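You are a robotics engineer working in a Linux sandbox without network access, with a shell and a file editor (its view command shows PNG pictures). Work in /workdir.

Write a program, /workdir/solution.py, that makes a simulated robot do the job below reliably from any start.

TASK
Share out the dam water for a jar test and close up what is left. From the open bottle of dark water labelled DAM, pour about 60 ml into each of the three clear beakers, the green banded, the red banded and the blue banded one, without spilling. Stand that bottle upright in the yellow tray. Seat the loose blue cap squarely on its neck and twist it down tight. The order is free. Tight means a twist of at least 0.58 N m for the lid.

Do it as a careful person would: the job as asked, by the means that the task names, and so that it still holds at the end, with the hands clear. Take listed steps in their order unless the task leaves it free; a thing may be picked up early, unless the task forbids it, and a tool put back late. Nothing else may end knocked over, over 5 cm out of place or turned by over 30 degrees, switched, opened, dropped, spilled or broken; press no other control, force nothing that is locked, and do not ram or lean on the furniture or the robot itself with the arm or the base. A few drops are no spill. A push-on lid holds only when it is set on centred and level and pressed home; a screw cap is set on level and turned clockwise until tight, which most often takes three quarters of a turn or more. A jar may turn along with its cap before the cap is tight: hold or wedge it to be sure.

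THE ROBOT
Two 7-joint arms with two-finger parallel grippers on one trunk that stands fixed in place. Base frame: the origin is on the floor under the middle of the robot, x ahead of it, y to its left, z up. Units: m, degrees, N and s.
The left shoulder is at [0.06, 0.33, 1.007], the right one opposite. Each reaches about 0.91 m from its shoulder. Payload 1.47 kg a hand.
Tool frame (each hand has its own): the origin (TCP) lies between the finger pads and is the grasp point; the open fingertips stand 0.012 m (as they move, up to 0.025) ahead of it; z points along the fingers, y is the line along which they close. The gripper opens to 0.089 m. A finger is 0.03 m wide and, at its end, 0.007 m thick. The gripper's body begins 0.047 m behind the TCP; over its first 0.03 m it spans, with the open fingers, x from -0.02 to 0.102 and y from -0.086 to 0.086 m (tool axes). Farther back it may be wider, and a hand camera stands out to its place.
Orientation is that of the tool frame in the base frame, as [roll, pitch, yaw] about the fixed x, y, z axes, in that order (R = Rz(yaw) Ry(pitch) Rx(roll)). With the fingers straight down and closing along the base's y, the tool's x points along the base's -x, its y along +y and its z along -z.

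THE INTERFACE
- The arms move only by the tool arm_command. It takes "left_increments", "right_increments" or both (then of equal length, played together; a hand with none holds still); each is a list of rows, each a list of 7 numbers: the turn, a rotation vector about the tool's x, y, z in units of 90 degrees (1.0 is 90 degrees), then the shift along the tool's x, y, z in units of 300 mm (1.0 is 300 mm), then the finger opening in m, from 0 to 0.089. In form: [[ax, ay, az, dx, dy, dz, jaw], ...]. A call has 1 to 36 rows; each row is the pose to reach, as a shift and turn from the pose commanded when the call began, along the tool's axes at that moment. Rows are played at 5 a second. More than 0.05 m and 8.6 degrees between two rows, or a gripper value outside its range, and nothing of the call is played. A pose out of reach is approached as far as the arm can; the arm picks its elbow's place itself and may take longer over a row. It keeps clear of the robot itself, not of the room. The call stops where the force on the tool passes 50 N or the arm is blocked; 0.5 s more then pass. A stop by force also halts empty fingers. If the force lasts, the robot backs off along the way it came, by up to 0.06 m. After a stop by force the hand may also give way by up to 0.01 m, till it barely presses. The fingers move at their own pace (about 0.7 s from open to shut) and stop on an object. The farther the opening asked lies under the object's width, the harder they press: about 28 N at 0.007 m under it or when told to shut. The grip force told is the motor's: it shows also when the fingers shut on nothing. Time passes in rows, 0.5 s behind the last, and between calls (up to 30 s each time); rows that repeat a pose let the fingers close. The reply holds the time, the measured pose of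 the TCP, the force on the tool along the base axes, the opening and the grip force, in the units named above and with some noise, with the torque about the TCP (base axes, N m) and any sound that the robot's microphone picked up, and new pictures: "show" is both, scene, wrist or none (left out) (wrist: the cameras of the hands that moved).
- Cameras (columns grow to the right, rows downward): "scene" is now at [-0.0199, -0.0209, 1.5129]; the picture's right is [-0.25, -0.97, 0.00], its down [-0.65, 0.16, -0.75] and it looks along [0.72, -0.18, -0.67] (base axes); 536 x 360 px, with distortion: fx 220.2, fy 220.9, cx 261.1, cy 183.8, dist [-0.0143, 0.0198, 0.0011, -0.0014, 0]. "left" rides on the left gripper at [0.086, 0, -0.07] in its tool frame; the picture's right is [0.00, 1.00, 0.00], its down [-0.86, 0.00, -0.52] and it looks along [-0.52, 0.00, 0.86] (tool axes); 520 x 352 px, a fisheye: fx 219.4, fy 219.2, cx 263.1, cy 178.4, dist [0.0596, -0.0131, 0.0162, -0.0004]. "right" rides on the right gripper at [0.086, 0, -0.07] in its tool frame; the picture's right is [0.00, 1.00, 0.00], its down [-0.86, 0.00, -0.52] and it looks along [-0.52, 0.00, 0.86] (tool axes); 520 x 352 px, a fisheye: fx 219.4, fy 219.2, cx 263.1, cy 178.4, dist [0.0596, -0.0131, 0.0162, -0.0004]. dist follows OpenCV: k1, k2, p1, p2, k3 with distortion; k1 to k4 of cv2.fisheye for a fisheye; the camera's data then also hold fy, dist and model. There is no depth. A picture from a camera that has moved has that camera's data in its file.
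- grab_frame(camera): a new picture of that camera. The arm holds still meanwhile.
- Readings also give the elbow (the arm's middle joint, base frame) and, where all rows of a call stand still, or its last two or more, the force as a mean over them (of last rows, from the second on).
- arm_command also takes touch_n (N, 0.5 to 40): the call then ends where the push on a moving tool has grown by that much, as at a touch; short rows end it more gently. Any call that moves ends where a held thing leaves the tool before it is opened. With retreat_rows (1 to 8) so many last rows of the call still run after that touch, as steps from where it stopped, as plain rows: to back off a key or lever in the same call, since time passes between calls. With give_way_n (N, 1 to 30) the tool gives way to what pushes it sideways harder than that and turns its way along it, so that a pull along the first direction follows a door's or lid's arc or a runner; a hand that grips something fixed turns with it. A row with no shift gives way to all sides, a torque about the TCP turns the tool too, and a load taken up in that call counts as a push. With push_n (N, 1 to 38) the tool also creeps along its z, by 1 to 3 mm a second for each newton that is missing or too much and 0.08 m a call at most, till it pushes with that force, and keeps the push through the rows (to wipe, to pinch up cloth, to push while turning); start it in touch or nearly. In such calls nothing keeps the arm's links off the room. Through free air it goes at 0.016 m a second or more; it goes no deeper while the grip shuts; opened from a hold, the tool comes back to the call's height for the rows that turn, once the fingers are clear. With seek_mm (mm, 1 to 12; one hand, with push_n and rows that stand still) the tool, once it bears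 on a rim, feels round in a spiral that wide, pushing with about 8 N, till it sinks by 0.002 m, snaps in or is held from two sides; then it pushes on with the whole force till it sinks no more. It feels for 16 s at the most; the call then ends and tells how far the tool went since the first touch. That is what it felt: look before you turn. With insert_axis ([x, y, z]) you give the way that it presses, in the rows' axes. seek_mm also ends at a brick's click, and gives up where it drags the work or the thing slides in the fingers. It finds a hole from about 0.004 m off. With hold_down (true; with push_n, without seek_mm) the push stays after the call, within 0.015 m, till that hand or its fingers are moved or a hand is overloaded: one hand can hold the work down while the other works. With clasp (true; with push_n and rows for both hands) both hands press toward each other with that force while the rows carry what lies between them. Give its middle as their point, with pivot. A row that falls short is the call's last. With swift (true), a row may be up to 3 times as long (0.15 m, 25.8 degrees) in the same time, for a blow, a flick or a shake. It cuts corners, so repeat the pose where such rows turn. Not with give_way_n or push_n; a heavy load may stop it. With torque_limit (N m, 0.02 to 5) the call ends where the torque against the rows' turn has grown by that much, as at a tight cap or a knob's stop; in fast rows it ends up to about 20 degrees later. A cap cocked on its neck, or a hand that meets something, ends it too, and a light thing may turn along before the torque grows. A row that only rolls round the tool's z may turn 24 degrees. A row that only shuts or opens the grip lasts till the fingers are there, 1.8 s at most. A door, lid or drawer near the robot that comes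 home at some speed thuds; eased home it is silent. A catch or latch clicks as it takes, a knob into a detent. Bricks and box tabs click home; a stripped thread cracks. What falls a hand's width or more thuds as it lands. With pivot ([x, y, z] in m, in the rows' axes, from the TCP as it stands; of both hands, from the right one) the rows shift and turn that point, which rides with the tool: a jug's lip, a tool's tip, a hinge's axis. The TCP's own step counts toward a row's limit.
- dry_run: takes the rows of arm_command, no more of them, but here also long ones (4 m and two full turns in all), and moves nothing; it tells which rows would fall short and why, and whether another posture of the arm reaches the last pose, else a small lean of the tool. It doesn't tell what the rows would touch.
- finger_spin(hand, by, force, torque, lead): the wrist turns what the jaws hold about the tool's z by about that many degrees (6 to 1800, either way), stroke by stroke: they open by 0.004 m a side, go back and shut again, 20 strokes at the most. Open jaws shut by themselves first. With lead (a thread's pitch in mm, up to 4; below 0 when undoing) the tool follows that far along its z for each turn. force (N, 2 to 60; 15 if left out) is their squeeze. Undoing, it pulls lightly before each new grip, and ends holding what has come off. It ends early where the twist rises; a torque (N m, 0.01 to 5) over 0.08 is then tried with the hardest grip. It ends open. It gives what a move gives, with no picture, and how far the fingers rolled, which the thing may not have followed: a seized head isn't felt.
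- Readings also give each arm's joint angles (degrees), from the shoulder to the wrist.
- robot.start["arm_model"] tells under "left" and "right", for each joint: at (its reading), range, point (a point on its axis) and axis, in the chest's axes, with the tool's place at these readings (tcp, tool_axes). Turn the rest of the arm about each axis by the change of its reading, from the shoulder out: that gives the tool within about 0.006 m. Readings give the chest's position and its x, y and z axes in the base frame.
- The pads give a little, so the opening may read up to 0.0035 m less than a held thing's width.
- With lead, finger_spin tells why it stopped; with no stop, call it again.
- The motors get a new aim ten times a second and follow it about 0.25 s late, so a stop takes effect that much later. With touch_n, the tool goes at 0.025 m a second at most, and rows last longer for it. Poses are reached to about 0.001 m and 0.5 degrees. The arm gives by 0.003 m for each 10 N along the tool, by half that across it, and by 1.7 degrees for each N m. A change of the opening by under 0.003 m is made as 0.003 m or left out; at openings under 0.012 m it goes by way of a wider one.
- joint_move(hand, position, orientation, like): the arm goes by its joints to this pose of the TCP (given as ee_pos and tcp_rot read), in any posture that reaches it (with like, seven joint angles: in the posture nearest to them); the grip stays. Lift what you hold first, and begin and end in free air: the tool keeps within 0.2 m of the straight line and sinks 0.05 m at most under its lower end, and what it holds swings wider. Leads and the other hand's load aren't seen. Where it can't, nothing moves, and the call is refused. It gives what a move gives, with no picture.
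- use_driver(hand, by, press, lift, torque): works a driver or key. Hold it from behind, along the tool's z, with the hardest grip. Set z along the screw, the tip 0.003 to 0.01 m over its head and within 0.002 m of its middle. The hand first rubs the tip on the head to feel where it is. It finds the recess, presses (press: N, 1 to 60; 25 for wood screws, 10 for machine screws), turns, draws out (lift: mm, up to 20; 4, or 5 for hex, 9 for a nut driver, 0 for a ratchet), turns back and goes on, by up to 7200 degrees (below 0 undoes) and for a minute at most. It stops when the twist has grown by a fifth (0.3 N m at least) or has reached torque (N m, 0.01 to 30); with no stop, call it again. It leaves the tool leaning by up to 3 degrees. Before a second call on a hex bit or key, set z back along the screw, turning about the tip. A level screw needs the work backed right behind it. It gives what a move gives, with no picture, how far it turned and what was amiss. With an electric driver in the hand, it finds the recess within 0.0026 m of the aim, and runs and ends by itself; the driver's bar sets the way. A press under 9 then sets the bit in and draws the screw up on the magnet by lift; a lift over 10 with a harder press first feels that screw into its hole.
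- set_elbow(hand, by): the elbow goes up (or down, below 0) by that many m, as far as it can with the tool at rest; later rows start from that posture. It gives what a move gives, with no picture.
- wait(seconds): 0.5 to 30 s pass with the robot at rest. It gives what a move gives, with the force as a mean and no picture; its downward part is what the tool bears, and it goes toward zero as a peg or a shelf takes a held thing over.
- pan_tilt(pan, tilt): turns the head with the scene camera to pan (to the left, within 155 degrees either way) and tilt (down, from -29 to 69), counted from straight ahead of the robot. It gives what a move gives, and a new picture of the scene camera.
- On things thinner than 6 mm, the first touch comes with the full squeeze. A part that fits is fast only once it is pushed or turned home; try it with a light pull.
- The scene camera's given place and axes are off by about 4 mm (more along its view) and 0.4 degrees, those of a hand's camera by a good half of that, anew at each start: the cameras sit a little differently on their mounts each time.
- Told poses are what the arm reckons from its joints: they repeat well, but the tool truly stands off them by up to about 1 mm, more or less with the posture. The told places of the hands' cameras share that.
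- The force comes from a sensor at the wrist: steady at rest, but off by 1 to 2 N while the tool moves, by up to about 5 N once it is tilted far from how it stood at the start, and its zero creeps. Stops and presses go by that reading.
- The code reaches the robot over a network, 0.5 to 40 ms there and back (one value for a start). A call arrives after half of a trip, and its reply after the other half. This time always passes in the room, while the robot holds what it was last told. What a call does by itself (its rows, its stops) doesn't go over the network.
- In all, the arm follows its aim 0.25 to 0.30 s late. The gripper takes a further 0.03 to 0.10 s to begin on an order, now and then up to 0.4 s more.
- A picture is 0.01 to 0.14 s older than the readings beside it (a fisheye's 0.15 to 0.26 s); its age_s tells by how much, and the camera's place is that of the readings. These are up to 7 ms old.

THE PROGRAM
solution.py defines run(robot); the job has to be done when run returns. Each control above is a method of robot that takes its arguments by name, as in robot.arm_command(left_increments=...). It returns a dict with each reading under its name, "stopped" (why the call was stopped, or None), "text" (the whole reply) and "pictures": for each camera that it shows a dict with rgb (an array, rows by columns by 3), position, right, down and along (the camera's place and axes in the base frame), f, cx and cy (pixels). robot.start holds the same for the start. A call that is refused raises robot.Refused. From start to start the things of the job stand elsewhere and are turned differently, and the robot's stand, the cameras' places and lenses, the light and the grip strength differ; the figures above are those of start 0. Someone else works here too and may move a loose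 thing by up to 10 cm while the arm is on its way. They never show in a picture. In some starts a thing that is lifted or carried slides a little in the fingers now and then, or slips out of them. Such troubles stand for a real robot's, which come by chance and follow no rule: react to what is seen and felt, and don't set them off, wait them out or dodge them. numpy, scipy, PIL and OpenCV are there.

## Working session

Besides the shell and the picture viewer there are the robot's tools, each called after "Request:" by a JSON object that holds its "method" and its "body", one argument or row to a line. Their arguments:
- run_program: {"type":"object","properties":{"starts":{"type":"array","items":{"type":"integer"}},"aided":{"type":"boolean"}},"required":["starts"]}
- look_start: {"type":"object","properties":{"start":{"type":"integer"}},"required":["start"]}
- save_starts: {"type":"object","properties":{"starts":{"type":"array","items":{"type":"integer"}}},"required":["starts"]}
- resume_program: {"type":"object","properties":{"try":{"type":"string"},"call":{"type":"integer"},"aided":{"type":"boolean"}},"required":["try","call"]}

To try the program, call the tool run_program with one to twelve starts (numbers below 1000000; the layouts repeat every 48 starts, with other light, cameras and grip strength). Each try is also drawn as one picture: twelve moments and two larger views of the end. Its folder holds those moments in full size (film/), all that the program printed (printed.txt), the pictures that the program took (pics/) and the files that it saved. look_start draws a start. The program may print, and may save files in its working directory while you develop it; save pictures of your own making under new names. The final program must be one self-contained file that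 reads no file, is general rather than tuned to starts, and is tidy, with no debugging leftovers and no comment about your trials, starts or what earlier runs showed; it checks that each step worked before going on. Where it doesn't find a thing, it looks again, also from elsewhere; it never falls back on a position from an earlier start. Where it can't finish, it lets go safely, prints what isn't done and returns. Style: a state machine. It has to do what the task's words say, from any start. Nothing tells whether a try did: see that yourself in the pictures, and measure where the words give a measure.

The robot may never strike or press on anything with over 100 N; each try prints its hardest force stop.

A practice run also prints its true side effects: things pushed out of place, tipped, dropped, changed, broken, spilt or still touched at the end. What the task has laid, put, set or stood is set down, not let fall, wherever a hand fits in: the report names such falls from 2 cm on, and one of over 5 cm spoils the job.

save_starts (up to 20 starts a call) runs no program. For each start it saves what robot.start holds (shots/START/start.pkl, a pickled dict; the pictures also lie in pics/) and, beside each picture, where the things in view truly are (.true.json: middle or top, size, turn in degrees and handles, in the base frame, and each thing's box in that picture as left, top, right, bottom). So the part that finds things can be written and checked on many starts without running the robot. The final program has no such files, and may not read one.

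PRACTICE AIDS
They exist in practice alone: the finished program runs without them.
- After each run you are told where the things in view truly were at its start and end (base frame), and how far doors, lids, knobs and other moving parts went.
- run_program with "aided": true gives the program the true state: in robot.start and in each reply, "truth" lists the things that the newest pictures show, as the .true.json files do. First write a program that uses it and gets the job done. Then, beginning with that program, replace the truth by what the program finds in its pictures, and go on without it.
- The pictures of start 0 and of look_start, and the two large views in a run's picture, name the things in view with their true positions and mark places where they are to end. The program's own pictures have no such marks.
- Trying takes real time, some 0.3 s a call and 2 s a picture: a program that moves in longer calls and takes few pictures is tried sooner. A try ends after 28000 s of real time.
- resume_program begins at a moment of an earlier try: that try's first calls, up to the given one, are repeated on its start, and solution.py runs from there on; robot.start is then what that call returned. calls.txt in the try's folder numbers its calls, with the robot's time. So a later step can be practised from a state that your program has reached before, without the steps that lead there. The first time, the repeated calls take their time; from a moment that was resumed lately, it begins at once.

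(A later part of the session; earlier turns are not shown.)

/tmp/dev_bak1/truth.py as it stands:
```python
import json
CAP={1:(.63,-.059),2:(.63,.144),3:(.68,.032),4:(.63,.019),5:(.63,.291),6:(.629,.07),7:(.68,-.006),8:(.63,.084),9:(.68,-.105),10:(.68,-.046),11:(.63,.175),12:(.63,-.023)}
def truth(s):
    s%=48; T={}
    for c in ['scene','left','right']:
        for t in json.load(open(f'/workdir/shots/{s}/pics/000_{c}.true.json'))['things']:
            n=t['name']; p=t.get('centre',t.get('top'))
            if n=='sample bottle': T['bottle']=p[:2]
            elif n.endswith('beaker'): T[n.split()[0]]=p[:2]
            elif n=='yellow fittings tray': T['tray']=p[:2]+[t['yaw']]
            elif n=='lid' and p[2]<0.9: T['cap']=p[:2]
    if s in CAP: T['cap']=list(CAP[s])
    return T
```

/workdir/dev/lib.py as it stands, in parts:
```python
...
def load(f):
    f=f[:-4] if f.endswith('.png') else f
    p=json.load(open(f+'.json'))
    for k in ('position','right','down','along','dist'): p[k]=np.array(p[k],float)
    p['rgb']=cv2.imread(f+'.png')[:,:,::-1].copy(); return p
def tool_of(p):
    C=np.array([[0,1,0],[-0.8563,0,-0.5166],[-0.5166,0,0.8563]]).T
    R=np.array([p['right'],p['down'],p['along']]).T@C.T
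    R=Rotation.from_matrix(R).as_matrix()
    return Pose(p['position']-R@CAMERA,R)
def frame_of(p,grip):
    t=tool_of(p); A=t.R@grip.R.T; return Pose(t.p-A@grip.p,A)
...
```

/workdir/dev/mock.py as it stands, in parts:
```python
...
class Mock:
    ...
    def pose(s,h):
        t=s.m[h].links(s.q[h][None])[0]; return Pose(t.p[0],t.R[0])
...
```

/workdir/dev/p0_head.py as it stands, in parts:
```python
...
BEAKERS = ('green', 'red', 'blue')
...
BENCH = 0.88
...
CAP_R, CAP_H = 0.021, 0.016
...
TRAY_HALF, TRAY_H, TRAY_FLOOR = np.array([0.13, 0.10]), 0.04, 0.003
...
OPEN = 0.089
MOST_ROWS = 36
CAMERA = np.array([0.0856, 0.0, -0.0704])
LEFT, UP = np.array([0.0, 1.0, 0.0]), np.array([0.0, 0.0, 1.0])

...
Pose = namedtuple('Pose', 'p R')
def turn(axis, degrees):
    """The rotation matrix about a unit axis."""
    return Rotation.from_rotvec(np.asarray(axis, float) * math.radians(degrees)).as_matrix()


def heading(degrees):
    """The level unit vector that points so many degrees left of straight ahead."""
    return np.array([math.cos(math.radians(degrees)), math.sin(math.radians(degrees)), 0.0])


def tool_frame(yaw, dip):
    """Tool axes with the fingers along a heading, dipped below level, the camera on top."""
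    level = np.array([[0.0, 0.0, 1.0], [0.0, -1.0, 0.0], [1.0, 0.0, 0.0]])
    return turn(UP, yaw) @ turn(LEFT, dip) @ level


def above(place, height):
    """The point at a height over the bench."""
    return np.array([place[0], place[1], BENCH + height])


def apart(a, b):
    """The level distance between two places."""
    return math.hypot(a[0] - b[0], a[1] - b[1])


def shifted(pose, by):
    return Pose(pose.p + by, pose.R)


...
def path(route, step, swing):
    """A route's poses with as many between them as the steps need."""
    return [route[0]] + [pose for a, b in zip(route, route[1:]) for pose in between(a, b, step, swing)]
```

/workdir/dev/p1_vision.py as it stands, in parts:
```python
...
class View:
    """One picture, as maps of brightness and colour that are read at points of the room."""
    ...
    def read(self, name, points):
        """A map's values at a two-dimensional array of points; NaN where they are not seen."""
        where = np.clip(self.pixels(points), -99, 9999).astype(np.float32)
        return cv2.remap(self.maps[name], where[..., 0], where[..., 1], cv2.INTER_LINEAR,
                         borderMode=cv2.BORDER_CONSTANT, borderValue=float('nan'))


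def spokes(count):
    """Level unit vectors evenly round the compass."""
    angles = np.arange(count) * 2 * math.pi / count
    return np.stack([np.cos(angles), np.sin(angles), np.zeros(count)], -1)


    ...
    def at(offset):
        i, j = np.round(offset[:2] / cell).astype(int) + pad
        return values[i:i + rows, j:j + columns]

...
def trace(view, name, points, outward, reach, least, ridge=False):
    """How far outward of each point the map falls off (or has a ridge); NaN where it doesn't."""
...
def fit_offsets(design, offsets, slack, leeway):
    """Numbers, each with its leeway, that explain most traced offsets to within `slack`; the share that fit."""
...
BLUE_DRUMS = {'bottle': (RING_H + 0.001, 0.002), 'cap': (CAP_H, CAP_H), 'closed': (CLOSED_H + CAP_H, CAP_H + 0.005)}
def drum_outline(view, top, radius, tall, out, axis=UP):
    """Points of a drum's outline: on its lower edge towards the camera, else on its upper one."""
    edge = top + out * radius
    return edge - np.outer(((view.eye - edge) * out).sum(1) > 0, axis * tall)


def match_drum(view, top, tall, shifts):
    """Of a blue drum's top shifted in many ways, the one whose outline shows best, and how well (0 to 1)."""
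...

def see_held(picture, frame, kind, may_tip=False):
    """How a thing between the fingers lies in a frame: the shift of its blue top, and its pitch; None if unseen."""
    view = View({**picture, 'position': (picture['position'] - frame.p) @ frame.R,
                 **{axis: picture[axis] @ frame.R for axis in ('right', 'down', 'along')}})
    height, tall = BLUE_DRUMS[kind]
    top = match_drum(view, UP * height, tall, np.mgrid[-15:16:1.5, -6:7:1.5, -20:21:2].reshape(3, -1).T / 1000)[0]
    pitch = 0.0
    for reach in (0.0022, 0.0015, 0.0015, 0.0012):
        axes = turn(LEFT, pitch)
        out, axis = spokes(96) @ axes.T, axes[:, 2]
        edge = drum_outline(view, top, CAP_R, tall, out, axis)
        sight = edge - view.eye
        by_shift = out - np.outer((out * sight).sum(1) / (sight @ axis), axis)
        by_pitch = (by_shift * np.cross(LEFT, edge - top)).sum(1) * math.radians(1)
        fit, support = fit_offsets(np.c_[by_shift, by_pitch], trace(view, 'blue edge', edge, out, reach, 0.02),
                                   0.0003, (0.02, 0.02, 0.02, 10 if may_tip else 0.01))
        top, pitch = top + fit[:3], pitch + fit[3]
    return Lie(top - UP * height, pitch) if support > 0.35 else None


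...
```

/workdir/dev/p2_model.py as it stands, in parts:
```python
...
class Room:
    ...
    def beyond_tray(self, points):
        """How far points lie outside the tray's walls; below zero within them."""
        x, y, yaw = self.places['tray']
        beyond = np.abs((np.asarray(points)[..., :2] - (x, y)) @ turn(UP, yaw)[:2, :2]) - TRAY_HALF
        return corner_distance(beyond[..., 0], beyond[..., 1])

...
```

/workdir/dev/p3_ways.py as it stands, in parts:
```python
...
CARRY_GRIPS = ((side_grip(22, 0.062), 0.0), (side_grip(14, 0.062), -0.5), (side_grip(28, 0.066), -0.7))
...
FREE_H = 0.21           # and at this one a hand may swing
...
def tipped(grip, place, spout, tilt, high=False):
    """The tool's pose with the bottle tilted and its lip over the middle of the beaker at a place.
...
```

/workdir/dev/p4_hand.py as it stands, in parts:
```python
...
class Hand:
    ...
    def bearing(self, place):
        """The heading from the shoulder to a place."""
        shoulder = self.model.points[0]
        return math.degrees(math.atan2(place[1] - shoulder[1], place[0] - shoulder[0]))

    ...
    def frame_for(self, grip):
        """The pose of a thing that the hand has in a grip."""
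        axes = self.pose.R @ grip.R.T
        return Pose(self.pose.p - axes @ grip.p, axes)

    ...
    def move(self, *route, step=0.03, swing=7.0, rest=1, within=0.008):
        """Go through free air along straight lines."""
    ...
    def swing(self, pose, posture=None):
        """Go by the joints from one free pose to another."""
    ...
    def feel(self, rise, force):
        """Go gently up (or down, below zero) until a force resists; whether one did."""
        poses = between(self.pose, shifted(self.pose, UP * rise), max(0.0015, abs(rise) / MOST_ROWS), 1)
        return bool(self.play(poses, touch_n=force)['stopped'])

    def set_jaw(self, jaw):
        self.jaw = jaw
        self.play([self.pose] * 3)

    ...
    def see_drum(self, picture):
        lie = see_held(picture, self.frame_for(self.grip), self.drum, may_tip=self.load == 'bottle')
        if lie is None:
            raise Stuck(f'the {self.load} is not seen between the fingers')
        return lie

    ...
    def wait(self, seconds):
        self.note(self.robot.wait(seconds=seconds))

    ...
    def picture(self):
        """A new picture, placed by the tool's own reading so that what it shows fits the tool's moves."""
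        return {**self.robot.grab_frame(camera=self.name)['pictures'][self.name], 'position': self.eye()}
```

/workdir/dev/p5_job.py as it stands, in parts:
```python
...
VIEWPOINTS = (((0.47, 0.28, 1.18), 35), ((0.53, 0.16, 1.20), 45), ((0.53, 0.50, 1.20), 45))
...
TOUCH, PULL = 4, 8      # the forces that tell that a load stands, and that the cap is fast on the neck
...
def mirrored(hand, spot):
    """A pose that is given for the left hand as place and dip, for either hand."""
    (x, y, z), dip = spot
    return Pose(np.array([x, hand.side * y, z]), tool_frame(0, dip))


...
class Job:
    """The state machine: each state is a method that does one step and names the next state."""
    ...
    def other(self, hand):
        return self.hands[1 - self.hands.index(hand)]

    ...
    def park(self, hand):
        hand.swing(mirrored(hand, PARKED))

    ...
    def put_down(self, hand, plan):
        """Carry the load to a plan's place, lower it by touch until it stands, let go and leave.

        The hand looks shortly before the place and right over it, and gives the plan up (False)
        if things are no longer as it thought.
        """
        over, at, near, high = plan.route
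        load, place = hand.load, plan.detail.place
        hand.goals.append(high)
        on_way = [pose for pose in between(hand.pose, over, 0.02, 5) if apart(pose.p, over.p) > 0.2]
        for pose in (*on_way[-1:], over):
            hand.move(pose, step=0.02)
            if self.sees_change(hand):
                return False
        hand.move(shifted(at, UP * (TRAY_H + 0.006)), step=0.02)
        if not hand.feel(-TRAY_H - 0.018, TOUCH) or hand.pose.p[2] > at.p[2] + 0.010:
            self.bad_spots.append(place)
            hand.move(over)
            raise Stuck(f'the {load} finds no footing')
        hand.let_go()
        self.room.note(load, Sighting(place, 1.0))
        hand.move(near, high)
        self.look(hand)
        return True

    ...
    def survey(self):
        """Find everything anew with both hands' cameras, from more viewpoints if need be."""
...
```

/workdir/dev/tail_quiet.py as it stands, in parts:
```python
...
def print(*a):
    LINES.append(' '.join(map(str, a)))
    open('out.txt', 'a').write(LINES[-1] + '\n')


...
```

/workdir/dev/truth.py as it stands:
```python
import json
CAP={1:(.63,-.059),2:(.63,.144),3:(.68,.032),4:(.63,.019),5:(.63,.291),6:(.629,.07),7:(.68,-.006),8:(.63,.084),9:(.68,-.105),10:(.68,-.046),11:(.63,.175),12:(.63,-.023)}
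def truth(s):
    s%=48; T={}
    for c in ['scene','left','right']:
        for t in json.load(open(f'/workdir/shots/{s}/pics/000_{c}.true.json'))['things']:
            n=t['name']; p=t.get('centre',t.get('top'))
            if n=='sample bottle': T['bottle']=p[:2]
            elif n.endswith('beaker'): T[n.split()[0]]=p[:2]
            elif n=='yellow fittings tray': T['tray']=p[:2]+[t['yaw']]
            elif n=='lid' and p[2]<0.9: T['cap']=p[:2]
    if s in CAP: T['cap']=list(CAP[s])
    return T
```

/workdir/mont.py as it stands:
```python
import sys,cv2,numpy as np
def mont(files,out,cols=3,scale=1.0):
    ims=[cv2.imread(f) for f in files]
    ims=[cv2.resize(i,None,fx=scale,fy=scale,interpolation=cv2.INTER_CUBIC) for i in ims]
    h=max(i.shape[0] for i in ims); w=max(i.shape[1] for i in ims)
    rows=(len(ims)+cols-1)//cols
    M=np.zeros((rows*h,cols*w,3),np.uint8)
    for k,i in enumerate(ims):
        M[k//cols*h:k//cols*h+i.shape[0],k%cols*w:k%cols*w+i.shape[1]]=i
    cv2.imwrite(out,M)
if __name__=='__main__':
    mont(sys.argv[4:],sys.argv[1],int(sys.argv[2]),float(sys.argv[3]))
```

View /tmp/b.png

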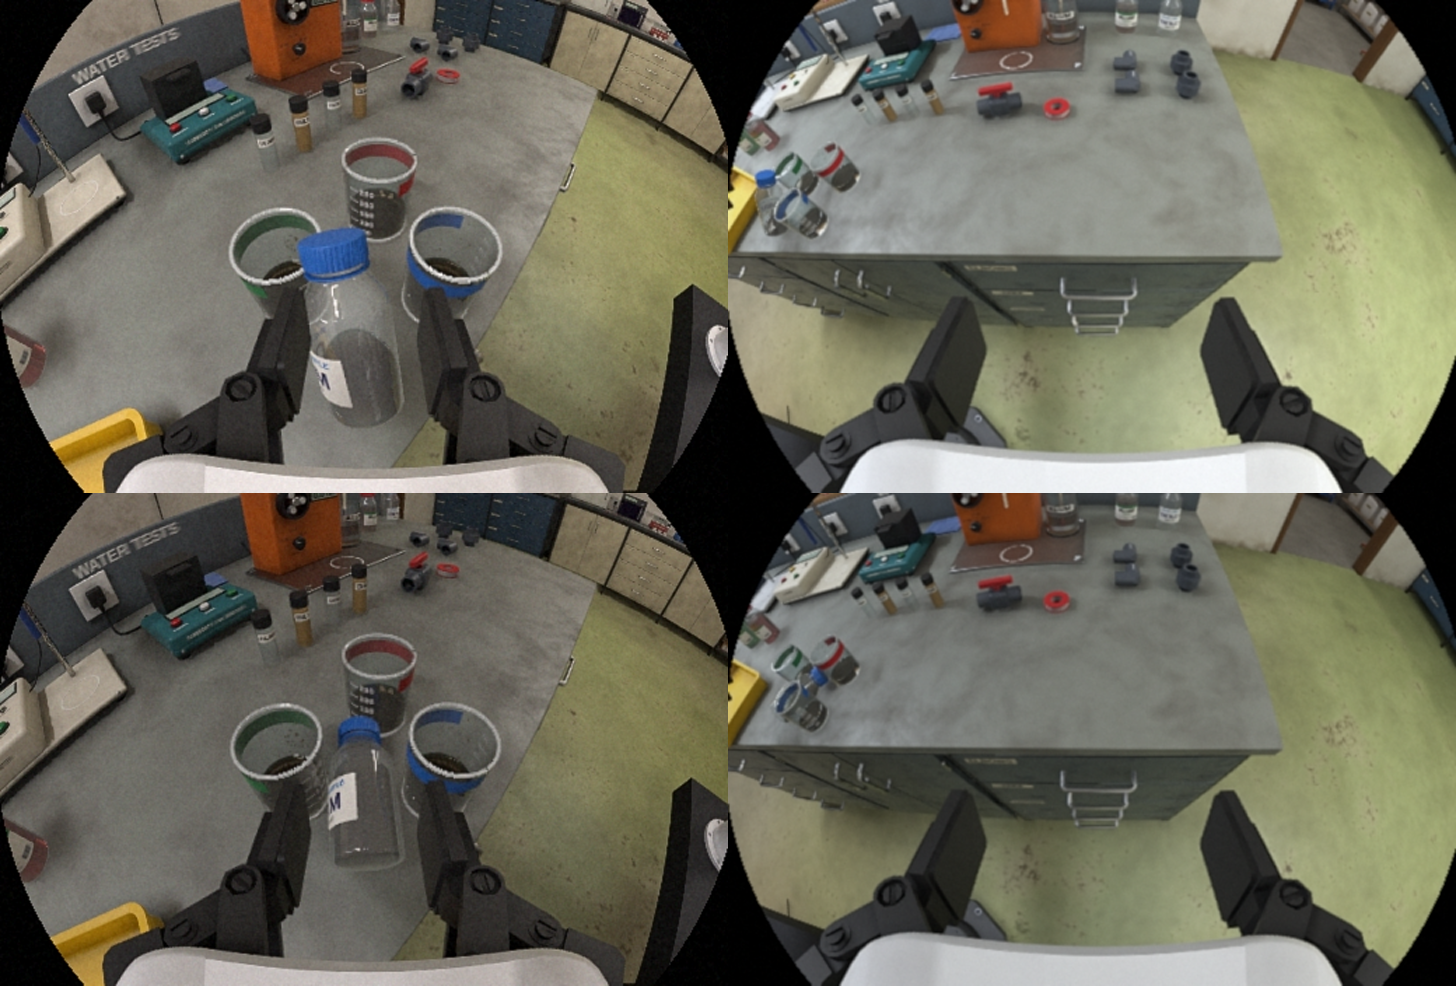

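View /workdir/runs/029_start3038/film.png

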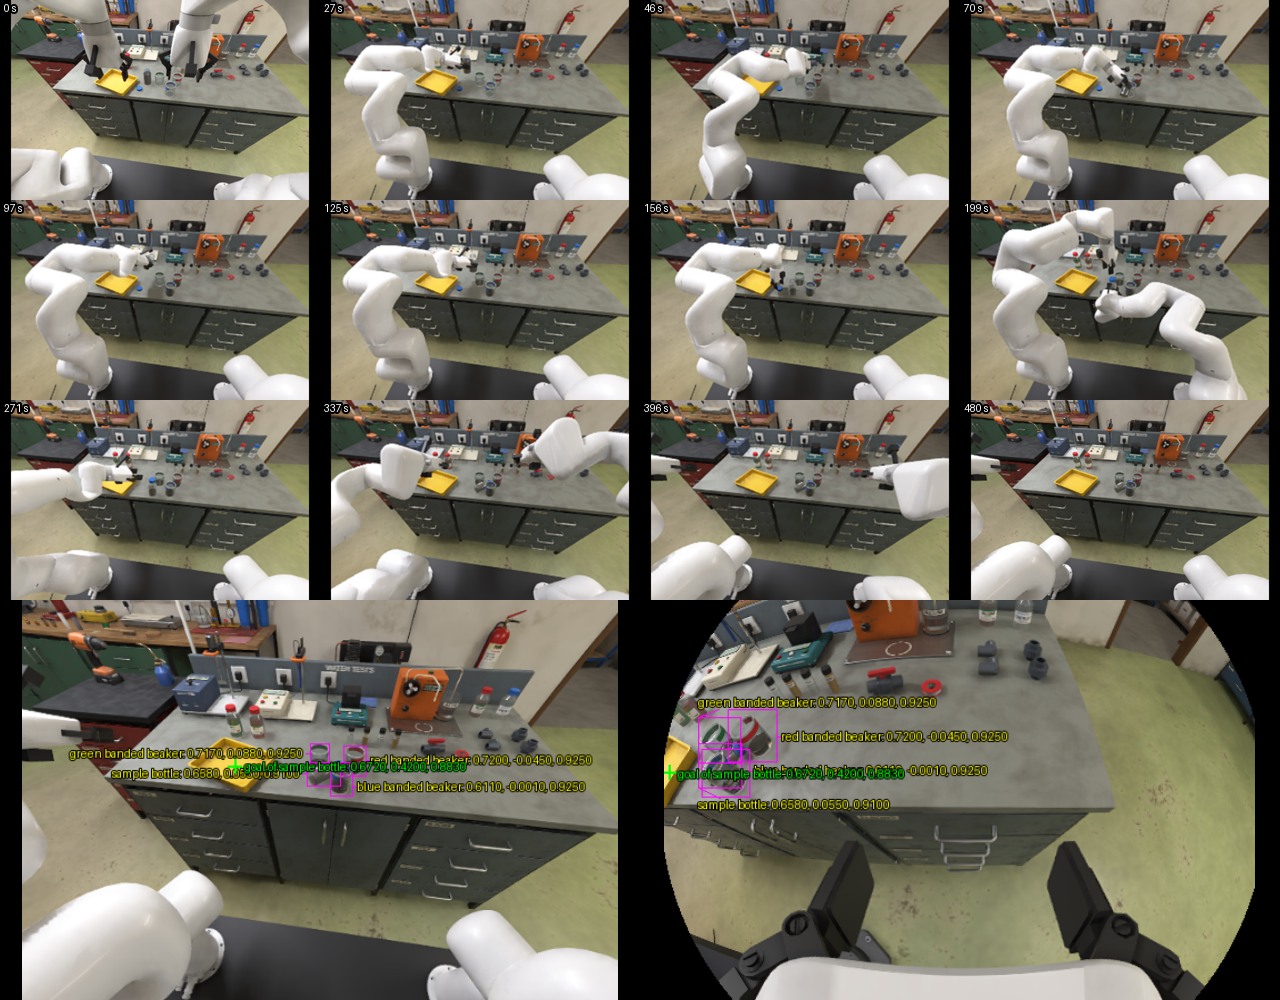

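```bash
cd /workdir/dev; cat t_audit.py t_ev.py t_slide.py mock.py mall.sh mkdev.sh; cat ../runs/029_start3046/pics/214_left.json; nproc
```

```text
"""every picture of clean runs: beaker sightings far from the truth, and near misses under looser limits"""
from lib import *
for run in sys.argv[1:]:
    s=int(run.split('start')[-1].rstrip('/')); E=json.load(open('edges.json'))[str(s%48)]; edge=E['edge']; box=(edge,edge+WORK_DEPTH,-.8,.8)
    T={k:np.array(v) for k,v in truth(s%48).items()}
    for f in sorted(glob.glob(run+'/pics/*.png')):
        if '/000_' in f: continue
        p=load(f); v=View(p,own_balls(p,.06))
        for place,score in find_marks(v,MARKS['beaker'],box,least=0.3):
            rim=fit_rim(v,place)
            if min(apart(rim.centre,T[c]) for c in BEAKERS)<.02: continue
            col=band_colour(v,rim.centre)
            if col and rim.support>.3 and abs(rim.radius-RIM_R)<.005:
                ok=score>.4 and rim.support>.45 and abs(rim.radius-RIM_R)<.003
                print('PASS' if ok else 'near',s,f[-13:-4],col,rim.centre[:2].round(3),'score %.2f sup %.2f r %.1f eye h %.3f'%(score,rim.support,rim.radius*1e3,v.eye[2]-BENCH),flush=True)
"""pictures of a run with the call number, the previous call, and the held thing's lie"""
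from lib import *
run=sys.argv[1]; C=[l.split() for l in open(run+'/calls.txt')]; G=[k for k,c in enumerate(C) if c[3]=='grab_frame']
F=[f for f in sorted(glob.glob(run+'/pics/*.png')) if '/000_' not in f]
for f,k in zip(F,G):
    p=load(f); t=tool_of(p); dip=-math.degrees(math.asin(np.clip(t.R[2,2],-1,1)))
    print(os.path.basename(f)[:-4],C[k][0],C[k][1],'h %.3f dip %.0f'%(t.p[2]-BENCH,dip),end=' | ')
from lib import *
from t_look import looks
for run in sys.argv[1:]:
  print('\n==',run[-10:],end=''); closed=min([int(a.split()[0]) for a in open(run+'/log.txt') if 'let_go<seat_cap' in a]+[10**9]); ref=None
  for n,f,st,last in looks(run):
    h='left' if 'left' in f[-9:] else 'right'; w=last[h+'_width']
    if w<.05 or w>.06 or (w>.05 and 'come_over' in st): continue
    p=load(f); pose=Pose(np.array(last[h+'_ee_pos']),Rotation.from_euler('xyz',last[h+'_tcp_rot'],degrees=True).as_matrix()); p['position']=pose.p+pose.R@CAMERA
    kind='cap' if w<.05 else 'closed' if n>closed else 'bottle'
    g=(CAP_GRIPS if w<.05 else CARRY_GRIPS)[0][0]; ax=pose.R@g.R.T; o=see_held(p,Pose(pose.p-ax@g.p,ax),kind,True)
    if o is None: print(' None',end=''); continue
    v=np.r_[o.shift[::2]*1e3,o.pitch]
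    if 'close_on' in st: ref=v; print('\n',n,kind,v.round(1),':',end='')
    else: print(' (%.1f %.1f %.1f)'%tuple(v-ref),end='')
"""Offline mock: kinematics by the program's own model, perception from the truth."""
import sys,pickle,time,io,contextlib,json,os
os.environ['OMP_NUM_THREADS']='1'; os.environ['OPENBLAS_NUM_THREADS']='1'
from truth import truth
for f in ('p0_head.py','p1_vision.py','p2_model.py','p3_ways.py','p4_hand.py','p5_job.py'):
    exec(compile(open('/workdir/dev/'+f).read(),f,'exec'))
def layout(s,rng=None):
    T={k:np.array(v,float) for k,v in truth(s).items()}
    S=pickle.load(open(f'/workdir/shots/{s%48}/start.pkl','rb'))
    E=json.load(open('/workdir/dev/edges.json'))[str(s%48)]
    T['cap']=np.array(E['cap']); edge=E['edge']
    if rng is not None:
        for _ in range(200):
            n=rng.choice(['bottle','cap','green','red','blue']); a=rng.uniform(0,6.28); p=T[n]+rng.uniform(.04,.1)*heading(math.degrees(a))[:2]
            R=Room(); R.places=T
            if edge+.04<p[0]<edge+.27 and R.beyond_tray(p)>.05 and all(apart(p,T[k])>.085 for k in T if k not in(n,'tray')):
                T[n]=p; break
    return S,T,edge
class Refused(Exception): pass
class Mock:
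    Refused=Refused
    def __init__(s,S,T,edge):
        s.start=S; s.T=T; s.edge=edge; s.t=0; s.log=[]; s.water=255.; s.sh=dict.fromkeys(BEAKERS,0.)
        ch=Pose(np.array(S['chest position']),np.eye(3))
        s.m={h:ArmModel(S['arm_model'][h],ch) for h in('left','right')}
        for m in s.m.values(): m.high[3]=math.radians(181); m.low[3]=math.radians(24)
        s.q={h:np.radians(S[h+'_joint angles']) for h in s.m}; s.w=dict.fromkeys(s.m,OPEN); s.job=None
    def pose(s,h):
        t=s.m[h].links(s.q[h][None])[0]; return Pose(t.p[0],t.R[0])
    def reply(s,stopped=None,text=''):
        r={'stopped':stopped,'text':text,'t':s.t}
        for i,h in enumerate(('right','left')):
            p=s.pose(h); r[h+'_ee_pos']=p.p.tolist(); r[h+'_tcp_rot']=Rotation.from_matrix(p.R).as_euler('xyz',degrees=True).tolist()
            r[h+'_joint angles']=np.degrees(s.q[h]).tolist(); r[h+'_width']=s.w[h]
            r[h+'_mean force']=[0,0,-(s.water*.00981+.25) if s.job.hands[i].load=='bottle' else 0]; r[h+'_moment']=[0,0,s.t]; r[h+'_ft_force']=[0,0,0]
        return r
    def goto(s,h,pose):
        for p in between(s.pose(h),pose,.03,8): s.q[h]=s.m[h].follow(s.q[h][None],stacked([p]),4)[0][0][...]
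    def arm_command(s,touch_n=None,**kw):
        h='left' if 'left_increments' in kw else 'right'; rows=kw[h+'_increments']; b=s.pose(h); assert 1<=len(rows)<=36
        hand=s.job.hands[h=='left']; s.t+=.5; last=np.zeros(6)
        for r in rows:
            d=np.array(r[:6])-last; last=np.array(r[:6]); assert np.linalg.norm(d[3:])*.3<.05
            s.goto(h,Pose(b.p+b.R@np.array(r[3:6])*.3,b.R@Rotation.from_rotvec(np.array(r[:3])*math.pi/2).as_matrix())); s.t+=.2
            s.w[h]=.058 if abs(r[6]-.045)<1e-6 else .0415 if r[6]<.03 else r[6]
            if hand.load and touch_n:
                hand.pose=s.pose(h); f=hand.frame_for(hand.grip).p
                onb=hand.load=='cap' and 'bottle' in s.T and apart(f,s.T['bottle'])<.01
                if f[2]<BENCH+(SEATED_H if onb else .002):
                    if onb: s.T.pop('cap',None)
                    else: s.T[hand.load]=f[:2]
                    return s.reply('touch')
        return s.reply()
    def dry_run(s,**kw): return {'text':'every row is in reach'}
    def joint_move(s,hand,position,orientation,like):
        g=Pose(np.array(position),Rotation.from_euler('xyz',orientation,degrees=True).as_matrix())
        s.q[hand]=s.m[hand].follow(np.radians(like)[None],stacked([g]),6)[0][0]; s.t+=4; return s.reply()
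    def set_elbow(s,hand,by):
        m=s.m[hand]; g=stacked([s.pose(hand)]); q=s.q[hand]; z=lambda q:m.links(q[None])[1][0,3,2]; q0=q
        for _ in range(300):
            tool,points,axes=m.links(q[None]); J=np.concatenate([np.cross(axes,tool.p[:,None]-points),axes],2)[0].T
            n=np.linalg.svd(J)[2][-1]*.03; c=[m.follow(np.clip(q+k*n,m.low,m.high)[None],g,3) for k in(1,-1)]
            c=[a[0] for a,miss in c if miss[0]<1e-3 and z(a[0])>z(q)+1e-5]
            if not c: break
            q=max(c,key=z)
        print('   elbow',hand,np.degrees(q0).round(),np.degrees(q).round())
        s.q[hand]=q; s.t+=2; return s.reply()
    def grab_frame(s,camera): return {'pictures':{camera:{}}}
    def wait(s,seconds):
        s.t+=seconds; hand=s.job.carrier
        if hand and hand.load=='bottle':
            F=hand.frame_for(hand.grip); x=s.water-kept_at(math.degrees(math.acos(min(1,F.R[2,2])))); b=min(BEAKERS,key=lambda b:apart(s.T[b],F.p+F.R[:,2]*MOUTH_H))
            if x>0: p=max(x-4,0)/1.2; s.sh[b]+=p; s.water-=p
        return s.reply()
    def finger_spin(s,**kw): s.t+=26; return {**s.reply(text='fingers rolled: 240.0\nstrokes: 4\nstopped: the twist at the wrist rose to the torque asked for'),'fingers rolled':240.}
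class MJob(Job):
    def view(s,hand): hand.pic=None; return hand
    def take_in(s,view):
        held=[h.load for h in s.hands]; seen={}
        for n,p in s.robot.T.items():
            if n in held and not(n=='bottle' and n in s.room.places): continue
            seen[n]=Sighting(p,np.random.uniform(1,8)); s.room.note(n,seen[n])
        return seen
    def plan(s,hand,ways,start,jaw,touches):
        p=Job.plan(s,hand,ways,start,jaw,touches)
        if start=='here':
            d=p and p.detail
            print('   plan',hand.name,touches,None if p is None else round(p.worth,2),
              (d.beaker,round(d.yaw),round(d.towards-d.yaw),d.lift) if isinstance(d,Spout) else (np.round(d.place,3),round(math.degrees(math.asin(-d.grip.R[2,2]*.99999)))) if d else '')
            if p: s.robot.log.append((round(float(p.worth),1),touches[0],hand.name))
        return p
    def check_grip(s,*a,**k): return False
def see_held(*a,**k): return Lie(np.zeros(3),0.)
def View(pic,balls): return None
def main(seed,disturb,verbose):
    global see_water,see_tray,see_bench_edge
    S,T,edge=layout(seed,np.random.default_rng(seed) if disturb else None); r=Mock(S,T,edge)
    see_bench_edge=lambda v:edge; see_tray=lambda v,b,l:Sighting(T['tray'],.8)
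    def see_water(view,place): return r.sh[min(BEAKERS,key=lambda b:apart(T[b],place))]
    j=r.job=MJob(r); t0=time.time(); buf=io.StringIO()
    with contextlib.redirect_stdout(buf): j.run()
    out=buf.getvalue()
    if verbose: print({k:np.round(v,3).tolist() for k,v in T.items()}); print(out)
    L=out.split('\n'); st=[l for l in L if l and not l.startswith(' ')]
    print(seed,st[-1][:40],'takes',st.count('take_bottle'),'rec',st.count('recover'),'cap',j.capper and j.capper.name,'sim %.0f cpu %.0f'%(r.t,time.time()-t0),'worst',sorted(r.log)[:2],flush=True)
if __name__=='__main__':
    a=sys.argv[1:]; d='-d' in a; v='-v' in a
    for s in [int(x) for x in a if x[0]!='-']: main(s,d,v)
#!/bin/bash
cd /workdir/dev; python3 mock.py $1 $(seq 0 2 47) > /tmp/ma.txt 2>&1 & python3 mock.py $1 $(seq 1 2 47) > /tmp/mb.txt 2>&1; wait
cat /tmp/ma.txt /tmp/mb.txt | sort -n > /tmp/mock_all.txt; grep -c "Done" /tmp/mock_all.txt; awk '!/Done. takes [23] rec 0/ || /\[\(-([5-9]|[1-9][0-9])\./' /tmp/mock_all.txt | cut -c1-150; echo takes3: $(grep "takes 3" /tmp/mock_all.txt | cut -d' ' -f1)
#!/bin/bash
cd /workdir/dev; cat p0_head.py p1_vision.py p2_model.py p3_ways.py p4_hand.py p5_job.py "$@" > /workdir/solution.py; python3 -m pyflakes /workdir/solution.py 2>/dev/null; wc -l /workdir/solution.py
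{"position": [0.5624, -0.2148, 1.1528], "right": [-0.2739, -0.9618, 0.0013], "down": [-0.769, 0.2182, -0.6008], "along": [0.5776, -0.1656, -0.7994], "f": 219.4, "cx": 263.1, "cy": 178.4, "fy": 219.2, "dist": [0.0596, -0.0131, 0.0162, -0.0004], "model": "fisheye", "age_s": 0.235}2
```

```bash
cd /workdir/dev; cat > t_wide.py <<'E'
"""held-bottle lie with the narrow and the wide search, on every picture of some runs"""
from lib import *
def held(picture, frame, kind, low):
    view = View({**picture, 'position': (picture['position'] - frame.p) @ frame.R,
                 **{axis: picture[axis] @ frame.R for axis in ('right', 'down', 'along')}})
    height, tall = BLUE_DRUMS[kind]
    top,score = match_drum(view, UP * height, tall, np.mgrid[-15:16:1.5, -6:7:1.5, low:21:2].reshape(3, -1).T / 1000)
    pitch = 0.0
    for reach in (0.0022, 0.0015, 0.0015, 0.0012):
        axes = turn(LEFT, pitch)
        out, axis = spokes(96) @ axes.T, axes[:, 2]
        edge = drum_outline(view, top, CAP_R, tall, out, axis)
        sight = edge - view.eye
        by_shift = out - np.outer((out * sight).sum(1) / (sight @ axis), axis)
        by_pitch = (by_shift * np.cross(LEFT, edge - top)).sum(1) * math.radians(1)
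        fit, support = fit_offsets(np.c_[by_shift, by_pitch], trace(view, 'blue edge', edge, out, reach, 0.02),
                                   0.0003, (0.02, 0.02, 0.02, 10))
        top, pitch = top + fit[:3], pitch + fit[3]
    return (top - UP * height)*1e3, pitch, score, support
for run in sys.argv[1:]:
    kind='bottle'; print('==',run)
    for f in sorted(glob.glob(run+'/pics/*.png')):
        if '/000_' in f: continue
        p=load(f); t=tool_of(p); dip=-math.degrees(math.asin(np.clip(t.R[2,2],-1,1)))
        if dip>75 and t.p[2]-BENCH>.15 and kind=='bottle' and abs(t.R[2,1])<.3: kind='closed'
        fr=frame_of(p,CARRY_GRIPS[0][0])
        a,b=held(p,fr,kind,-20),held(p,fr,kind,-50)
        if max(a[3],b[3])>.3 and (np.abs(a[0]-b[0]).max()>.6 or abs(b[0][2])>15):
            print(os.path.basename(f)[:-4],kind,'h %.3f dip %.0f'%(t.p[2]-BENCH,dip),*['| %s p %.1f sc %.2f su %.2f'%(x[0].round(1),*x[1:]) for x in (a,b)],flush=True)
E
python3 t_wide.py ../runs/029_start3046 ../runs/029_start3045 ../runs/028_start3059
```

```text
== ../runs/029_start3046
145_right closed h 0.030 dip 75 | [ -3.2   4.  -13.4] p -36.5 sc 0.34 su 0.16 | [ -0.8   2.6 -61. ] p -23.1 sc 0.45 su 0.41
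162_right closed h 0.198 dip 75 | [ -2.3   5.9 -18.6] p -31.1 sc 0.50 su 0.30 | [ -7.1  -2.4 -41.6] p -4.4 sc 0.53 su 0.27
164_right closed h 0.192 dip 75 | [ 16.2   2.4 -57.8] p 3.9 sc 0.41 su 0.42 | [ 10.8   2.2 -51.3] p -8.5 sc 0.50 su 0.40
170_right closed h 0.152 dip 75 | [ 16.8   2.4 -58.9] p 5.3 sc 0.27 su 0.39 | [ 11.9   2.5 -73.4] p -43.9 sc 0.45 su 0.65
214_left closed h 0.167 dip 22 | [-9.7 -0.9 -1.7] p -24.7 sc 0.46 su 0.23 | [ -4.1   0.3 -32.5] p -1.0 sc 1.00 su 0.95
218_left closed h 0.166 dip 22 | [-9.3  0.1  0.7] p -15.1 sc 0.48 su 0.21 | [ -4.2   0.3 -32.5] p -1.1 sc 1.00 su 0.95
222_left closed h 0.166 dip 22 | [-9.6 -0.  -0.8] p -20.3 sc 0.44 su 0.15 | [ -4.1   0.3 -32.5] p -1.0 sc 1.00 su 0.95
226_left closed h 0.167 dip 22 | [ -2.4   0.3 -12.3] p 4.7 sc 0.42 su 0.34 | [ -4.2   0.3 -32.5] p -1.2 sc 1.00 su 0.95
230_left closed h 0.166 dip 22 | [ -3.5   0.2 -10.4] p 2.1 sc 0.41 su 0.33 | [ -4.1   0.3 -32.5] p -1.0 sc 1.00 su 0.95
234_left closed h 0.167 dip 22 | [ -1.9   0.3 -12.9] p 6.1 sc 0.45 su 0.34 | [ -4.1   0.3 -32.6] p -1.4 sc 1.00 su 0.92
239_left closed h 0.167 dip 22 | [ -2.2   0.2 -12.4] p 5.5 sc 0.42 su 0.33 | [ -4.1   0.3 -32.6] p -1.5 sc 1.00 su 0.91
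243_left closed h 0.166 dip 22 | [ -2.5   0.2 -12.3] p 4.5 sc 0.44 su 0.33 | [ -4.1   0.3 -32.6] p -1.3 sc 1.00 su 0.92
247_left closed h 0.167 dip 22 | [-12.1   0.3  15.4] p -10.3 sc 0.45 su 0.16 | [ -4.1   0.3 -32.6] p -1.7 sc 1.00 su 0.91
251_left closed h 0.166 dip 22 | [ -3.3   0.3 -10.7] p 2.4 sc 0.42 su 0.36 | [ -4.1   0.3 -32.5] p -1.1 sc 1.00 su 0.95
255_left closed h 0.180 dip 19 | [-5.1  0.5 -7.9] p -2.0 sc 0.41 su 0.31 | [ -4.1   0.3 -32.5] p -1.3 sc 1.00 su 0.95
259_left closed h 0.201 dip 22 | [ -1.9   0.4 -12.7] p 6.4 sc 0.46 su 0.35 | [ -4.1   0.3 -32.5] p -1.2 sc 1.00 su 0.95
== ../runs/029_start3045
021_right bottle h 0.167 dip 22 | [ -3.8  -1.4 -36.1] p 1.3 sc 0.38 su 1.00 | [ -3.8  -1.4 -36.1] p 1.3 sc 1.00 su 1.00
026_right bottle h 0.202 dip 21 | [ -3.7  -1.4 -36. ] p 1.4 sc 0.41 su 0.99 | [ -3.7  -1.4 -36. ] p 1.4 sc 1.00 su 0.99
156_left closed h 0.026 dip 90 | [ 19.8  -0.4 -58.8] p 20.4 sc 0.26 su 0.43 | [ -7.1  -0.5 -57.5] p -12.9 sc 0.58 su 0.45
173_left closed h 0.201 dip 90 | [ 11.7  -0.4 -43.7] p -0.0 sc 0.39 su 0.38 | [ 24.6  -0.4 -82.3] p 9.2 sc 0.49 su 0.62
175_left closed h 0.201 dip 90 | [-26.   12.8   2.3] p -46.1 sc 0.38 su 0.15 | [ 11.8  -0.5 -43.3] p 0.2 sc 0.50 su 0.39
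181_left closed h 0.149 dip 90 | [ 21.1  -0.6 -57.4] p 23.1 sc 0.30 su 0.38 | [ -8.2  -0.4 -46.8] p -29.5 sc 0.47 su 0.08
220_left closed h 0.091 dip 22 | [ 71.2   0.2 -30.2] p -0.2 sc 0.30 su 1.00 | [ 71.2   0.2 -30.2] p -0.2 sc 0.30 su 1.00
== ../runs/028_start3059
014_right bottle h 0.092 dip 22 | [ 37.   -0.7 -16.8] p -33.5 sc 0.23 su 0.33 | [ 37.   -0.7 -16.8] p -33.5 sc 0.23 su 0.33
021_right bottle h 0.168 dip 22 | [ -2.4  -1.3 -36.8] p 1.4 sc 0.42 su 1.00 | [ -2.4  -1.3 -36.8] p 1.4 sc 1.00 su 1.00
026_right bottle h 0.205 dip 21 | [ -2.4  -1.2 -36.9] p 1.2 sc 0.39 su 1.00 | [ -2.4  -1.2 -36.9] p 1.2 sc 1.00 su 1.00
048_right bottle h 0.092 dip 22 | [ 40.1   0.2 -18. ] p -24.3 sc 0.23 su 0.41 | [ 40.1   0.2 -18. ] p -24.3 sc 0.23 su 0.41
168_right closed h 0.026 dip 90 | [ 20.6  -1.1 -60.1] p 25.9 sc 0.28 su 0.41 | [ -2.1  -1.  -59.1] p -21.5 sc 0.53 su 0.22
186_right closed h 0.200 dip 90 | [  1.9   0.3 -20.6] p -21.7 sc 0.36 su 0.07 | [  1.5  -1.  -61. ] p -21.5 sc 0.59 su 0.43
188_right closed h 0.201 dip 90 | [-12.9  -9.2  -6.7] p -42.3 sc 0.42 su 0.21 | [ -9.9  -1.5 -57.1] p -17.8 sc 0.53 su 0.39
194_right closed h 0.147 dip 90 | [  9.3  -0.5 -37.4] p 3.6 sc 0.36 su 0.39 | [-14.3   3.6 -38. ] p -1.3 sc 0.53 su 0.21
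```

```bash
cd /workdir/dev; python3 - <<'E'
import re
def sub(f,a,b):
    s=open(f).read(); assert s.count(a)==1,(f,a,s.count(a)); open(f,'w').write(s.replace(a,b))
sub('p0_head.py',"MOST_ROWS = 36\n","MOST_ROWS = 36\nSINK = 0.04                 # how far the bottle can slide down between the fingers and still be held\n")
sub('p1_vision.py','''def see_held(picture, frame, kind, may_tip=False):
    """How a thing between the fingers lies in a frame: the shift of its blue top, and its pitch; None if unseen."""
''','''def see_held(picture, frame, kind, hanging=False):
    """How a thing between the fingers lies in a frame: the shift of its blue top, and its pitch; None if unseen.

    Only a thing that hangs in the fingers may have sunk far or tipped.
    """
''')
sub('p1_vision.py','''    top = match_drum(view, UP * height, tall, np.mgrid[-15:16:1.5, -6:7:1.5, -20:21:2].reshape(3, -1).T / 1000)[0]
    pitch = 0.0
''','''    shifts = np.mgrid[-15:16:1.5, -6:7:1.5, (-50 if hanging else -20):21:2].reshape(3, -1).T / 1000
    top, pitch = match_drum(view, UP * height, tall, shifts)[0], 0.0
''')
sub('p1_vision.py',"10 if may_tip else 0.01","10 if hanging else 0.01")
sub('p4_hand.py','''        lie = see_held(picture, self.frame_for(self.grip), self.drum, may_tip=self.load == 'bottle')
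        if lie is None:
''','''        """How the load lies.  One that isn't seen is taken to have sunk, and is put down by touch alone."""
        lie = see_held(picture, self.frame_for(self.grip), self.drum, hanging=self.load == 'bottle')
        if lie is None:
            self.grip, self.drum = shifted(self.grip, UP * SINK), None
''')
sub('p5_job.py','''        if not hand.feel(-TRAY_H - 0.018, TOUCH) or hand.pose.p[2] > at.p[2] + 0.010:
''','''        stands = hand.feel(-TRAY_H - 0.018, TOUCH) or hand.feel(-SINK, TOUCH)
        if not stands or hand.pose.p[2] > at.p[2] + 0.010:
''')
E
ls ../runs/029_start3038/pics | grep png | tail -62 | head -8
cd ../runs/029_start3038/pics; F=$(ls *.png | tail -60 | head -6); python3 /workdir/mont.py /tmp/a.png 3 1.0 $F; echo $F
```

```text
148_left.png
153_left.png
156_left.png
183_left.png
187_left.png
189_left.png
191_left.png
193_left.png
156_left.png 183_left.png 187_left.png 189_left.png 191_left.png 193_left.png
```

```bash
cd /workdir/runs/029_start3038/pics; F=$(ls *.png | tail -54 | head -6); python3 /workdir/mont.py /tmp/a.png 3 1.0 $F; echo $F; cd /workdir/dev; cat tail_quiet.py tail_shift.py tail_unscrew.py
```

```text
203_right.png 204_left.png 207_right.png 208_left.png 212_right.png 213_left.png


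_print, LINES = print, []


def print(*a):
    LINES.append(' '.join(map(str, a)))
    open('out.txt', 'a').write(LINES[-1] + '\n')


_note = Room.note


def note(self, name, seen):
    before, old = self.changes, self.places.get(name)
    _note(self, name, seen)
    if self.changes != before:
        print(f'  MOVED {name} {1000 * apart(old, seen.place):.0f} w{seen.worth:.1f} call {JOB[0].robot._n}')


Room.note = note
_spin, _play = Hand.spin, Hand.play


def spin(self, by, **k):
    r = _spin(self, by, **k)
    print(f'  spun {r[0]:.0f}')
    return r


def play(self, poses, **k):
    r = _play(self, poses, **k)
    if 'push_n' in k:
        print(f'  {"seek" if "seek_mm" in k else "push"} {self.load_height() * 1000:.0f}')
    return r


Hand.spin, Hand.play = spin, play


def run(robot):
    try:
        Job(robot).run()
    finally:
        text = '|'.join(l.strip() for l in LINES)
        for a, b in (('the ', ''), (' beaker has', ''), (' ml', ''), ('cap bears a twist of ', ''), (' N m', 'Nm'), ('_bottle', 'B'), ('pour|', '')):
            text = text.replace(a, b)
        _print(text)


_done = set()


def _wrap(state, names):
    old = getattr(Job, state)

    def new(self):
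        if state not in _done or (state == 'pour' and len(self.unfilled()) not in _done):
            _done.update((state, len(self.unfilled())) if state == 'pour' else (state,))
            rng = np.random.default_rng(int(1e4 * abs(self.hands[0].robot.start['left_ee_pos'][0])) + len(_done))
            for name in names(self):
                for _ in range(100):
                    p = self.room.places[name][:2] + rng.uniform(0.03, 0.1) * heading(rng.uniform(0, 360))[:2]
                    if self.room.edge + 0.04 < p[0] < self.room.edge + 0.27 and (name == 'tray' or self.room.beyond_tray(p) > 0.05) and all(
                            apart(p, q) > (0.17 if name == 'tray' else 0.08) for k, q in self.room.places.items() if k not in (name, 'tray')):
                        print(f'  FAKE {name} {1000 * apart(p, self.room.places[name]):.0f}')
                        self.room.places[name] = np.r_[p, self.room.places[name][2:]]
                        self.room.worths[name] = 3.0
                        break
        return old(self)
    setattr(Job, state, new)


_wrap('take_bottle', lambda job: ['bottle'])
_wrap('pour', lambda job: job.unfilled()[-1:])
_wrap('take_cap', lambda job: ['cap'])
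_wrap('steady_bottle', lambda job: ['bottle'])
_wrap('stand_in_tray', lambda job: ['tray'])


_unscrew = Job.unscrew
LEAST_THREAD = 1000


def unscrew(self):
    global LEAST_THREAD
    LEAST_THREAD = 100
    return _unscrew(self)


Job.unscrew = unscrew
```

View /tmp/a.png

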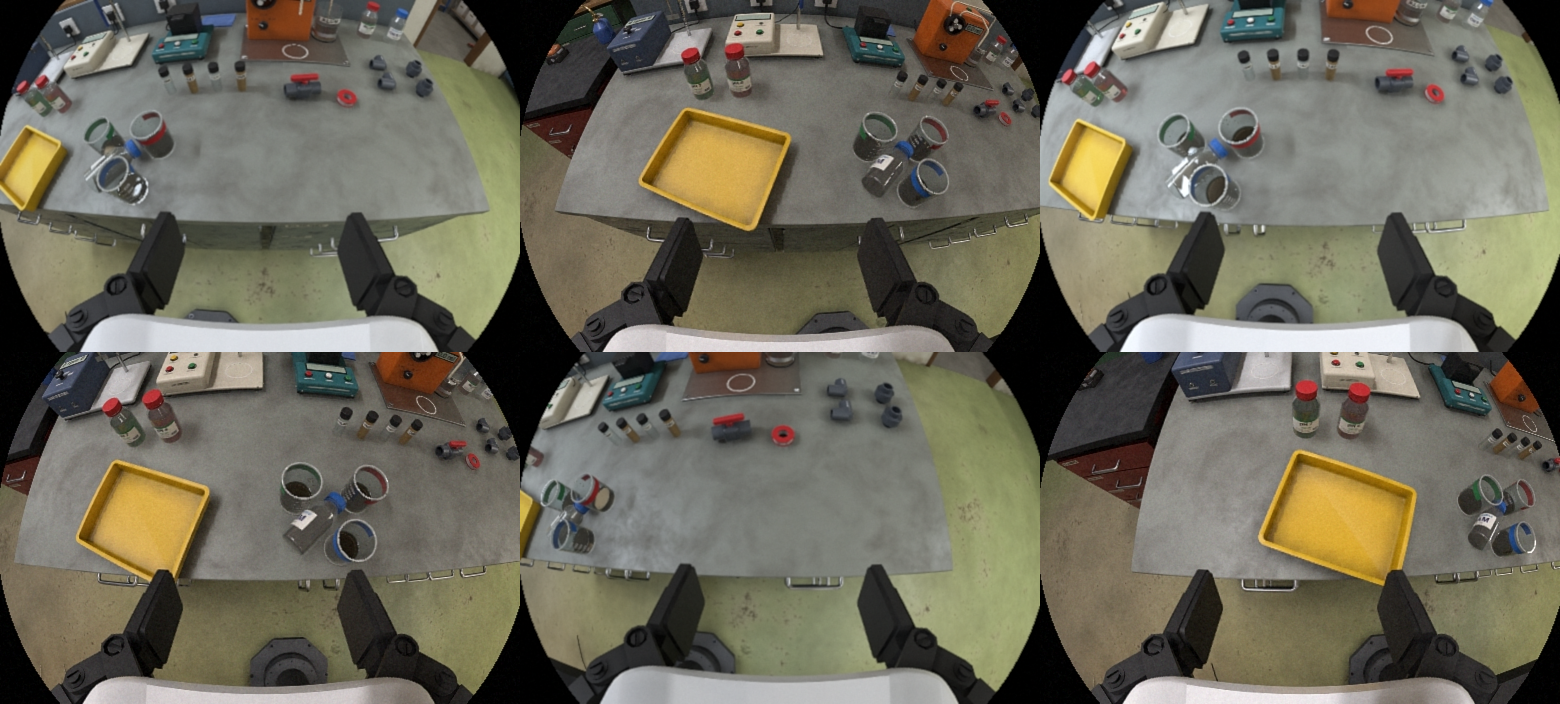

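```bash
cd /workdir/dev; cat > tail_tip.py <<'E'


def run(robot):
    job = Job(robot)
    job.cap, job.shares = 'tight', dict.fromkeys(BEAKERS, 60.0)
    job.survey()
    room, place = job.room, job.room.places['bottle']
    hand = job.hands[int(place[1] > 0)]
    job.park(job.other(hand))
    print({k: np.round(v, 3).tolist() for k, v in room.places.items()}, room.edge)
    best = []
    for towards in range(-180, 180, 10):
        pts = [place + heading(towards)[:2] * d for d in (0.05, 0.09, 0.13, 0.17)]
        gap = min(min(apart(p, room.places[b]) - 0.07 for b in BEAKERS) for p in pts)
        gap = min(gap, min(room.beyond_tray(p) - 0.035 for p in pts), min(p[0] - room.edge - 0.02 for p in pts))
        if gap > 0:
            best.append((abs((towards - WISH + 180) % 360 - 180), towards))
    towards = min(best)[1]
    print('towards', towards)
    R = tool_frame(hand.bearing(place), 50)
    a, b = (Pose(above(place, 0.124) + heading(towards) * d - R[:, 2] * 0.018, R) for d in (-0.06, 0.055))
    hand.set_jaw(0.013)
    hand.swing(Pose(above(a.p, FREE_H), R))
    hand.move(a, step=0.015)
    hand.move(b, step=0.005)
    hand.move(Pose(above(b.p, FREE_H), R))
    hand.set_jaw(OPEN)
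    hand.wait(8)
    for viewpoint in VIEWPOINTS[:2]:
        for each in job.hands:
            each.swing(mirrored(each, viewpoint))
        for each in job.hands:
            each.picture()
    job.park(job.other(hand))
    mid = place + heading(towards)[:2] * 0.12
    for dip in (50, 70):
        R = tool_frame(hand.bearing(mid), dip)
        hand.swing(Pose(above(mid, 0.20) - heading(hand.bearing(mid)) * (0.10 if dip == 50 else 0.05), R))
        hand.picture()
    job.park(hand)
E
for r in 3035 3037 3039 3040 3041 3042 3043 3044; do python3 - $r <<'E'
import sys
from truth import truth
r=sys.argv[1]; C=[l.split() for l in open(f'../runs/029_start{r}/calls.txt')]
k=max(i for i,c in enumerate(C) if c[3]=='finger_spin'); J=[c[0] for c in C[k:] if c[3]=='joint_move']
print(r,J[:4],{k:[round(x,2) for x in v] for k,v in truth(int(r)%48).items()})
E
done
echo "WISH = 0" > /tmp/wish.py; ./mkdev.sh tail_tip.py /tmp/wish.py
```

```text
3035 ['177', '181', '182', '206'] {'bottle': [0.78, 0.28], 'green': [0.59, -0.03], 'red': [0.76, -0.35], 'blue': [0.73, -0.09], 'tray': [0.71, 0.5, -172.0], 'cap': [0.63, 0.17]}
3037 ['146', '150', '151', '173'] {'bottle': [0.78, 0.28], 'green': [0.59, -0.01], 'red': [0.73, -0.11], 'blue': [0.62, 0.15], 'tray': [0.73, 0.49, -90.0]}
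3039 ['160', '164', '165', '189'] {'bottle': [0.76, 0.01], 'green': [0.75, -0.12], 'red': [0.83, -0.28], 'blue': [0.66, -0.35], 'tray': [0.7, 0.22, -109.0]}
3040 ['152', '156', '157', '181'] {'bottle': [0.64, 0.1], 'green': [0.77, 0.15], 'red': [0.59, -0.2], 'blue': [0.66, -0.08], 'tray': [0.64, 0.57, 80.0]}
3041 ['153', '157', '158', '182'] {'bottle': [0.79, 0.14], 'green': [0.76, -0.01], 'red': [0.75, -0.25], 'blue': [0.72, -0.15], 'tray': [0.67, 0.56, 7.0], 'cap': [0.63, 0.2]}
3042 ['149', '153', '154', '176'] {'bottle': [0.72, 0.14], 'green': [0.77, -0.16], 'red': [0.71, -0.27], 'blue': [0.7, -0.06], 'tray': [0.72, 0.43, -32.0]}
3043 ['156', '160', '161', '185'] {'bottle': [0.74, -0.05], 'green': [0.62, -0.16], 'red': [0.73, -0.48], 'blue': [0.6, -0.28], 'tray': [0.66, 0.13, 9.0]}
3044 ['149', '153', '154', '178'] {'bottle': [0.73, -0.18], 'green': [0.82, -0.21], 'red': [0.68, -0.44], 'blue': [0.74, -0.32], 'tray': [0.76, 0.11, 6.0]}
1622 /workdir/solution.py
```

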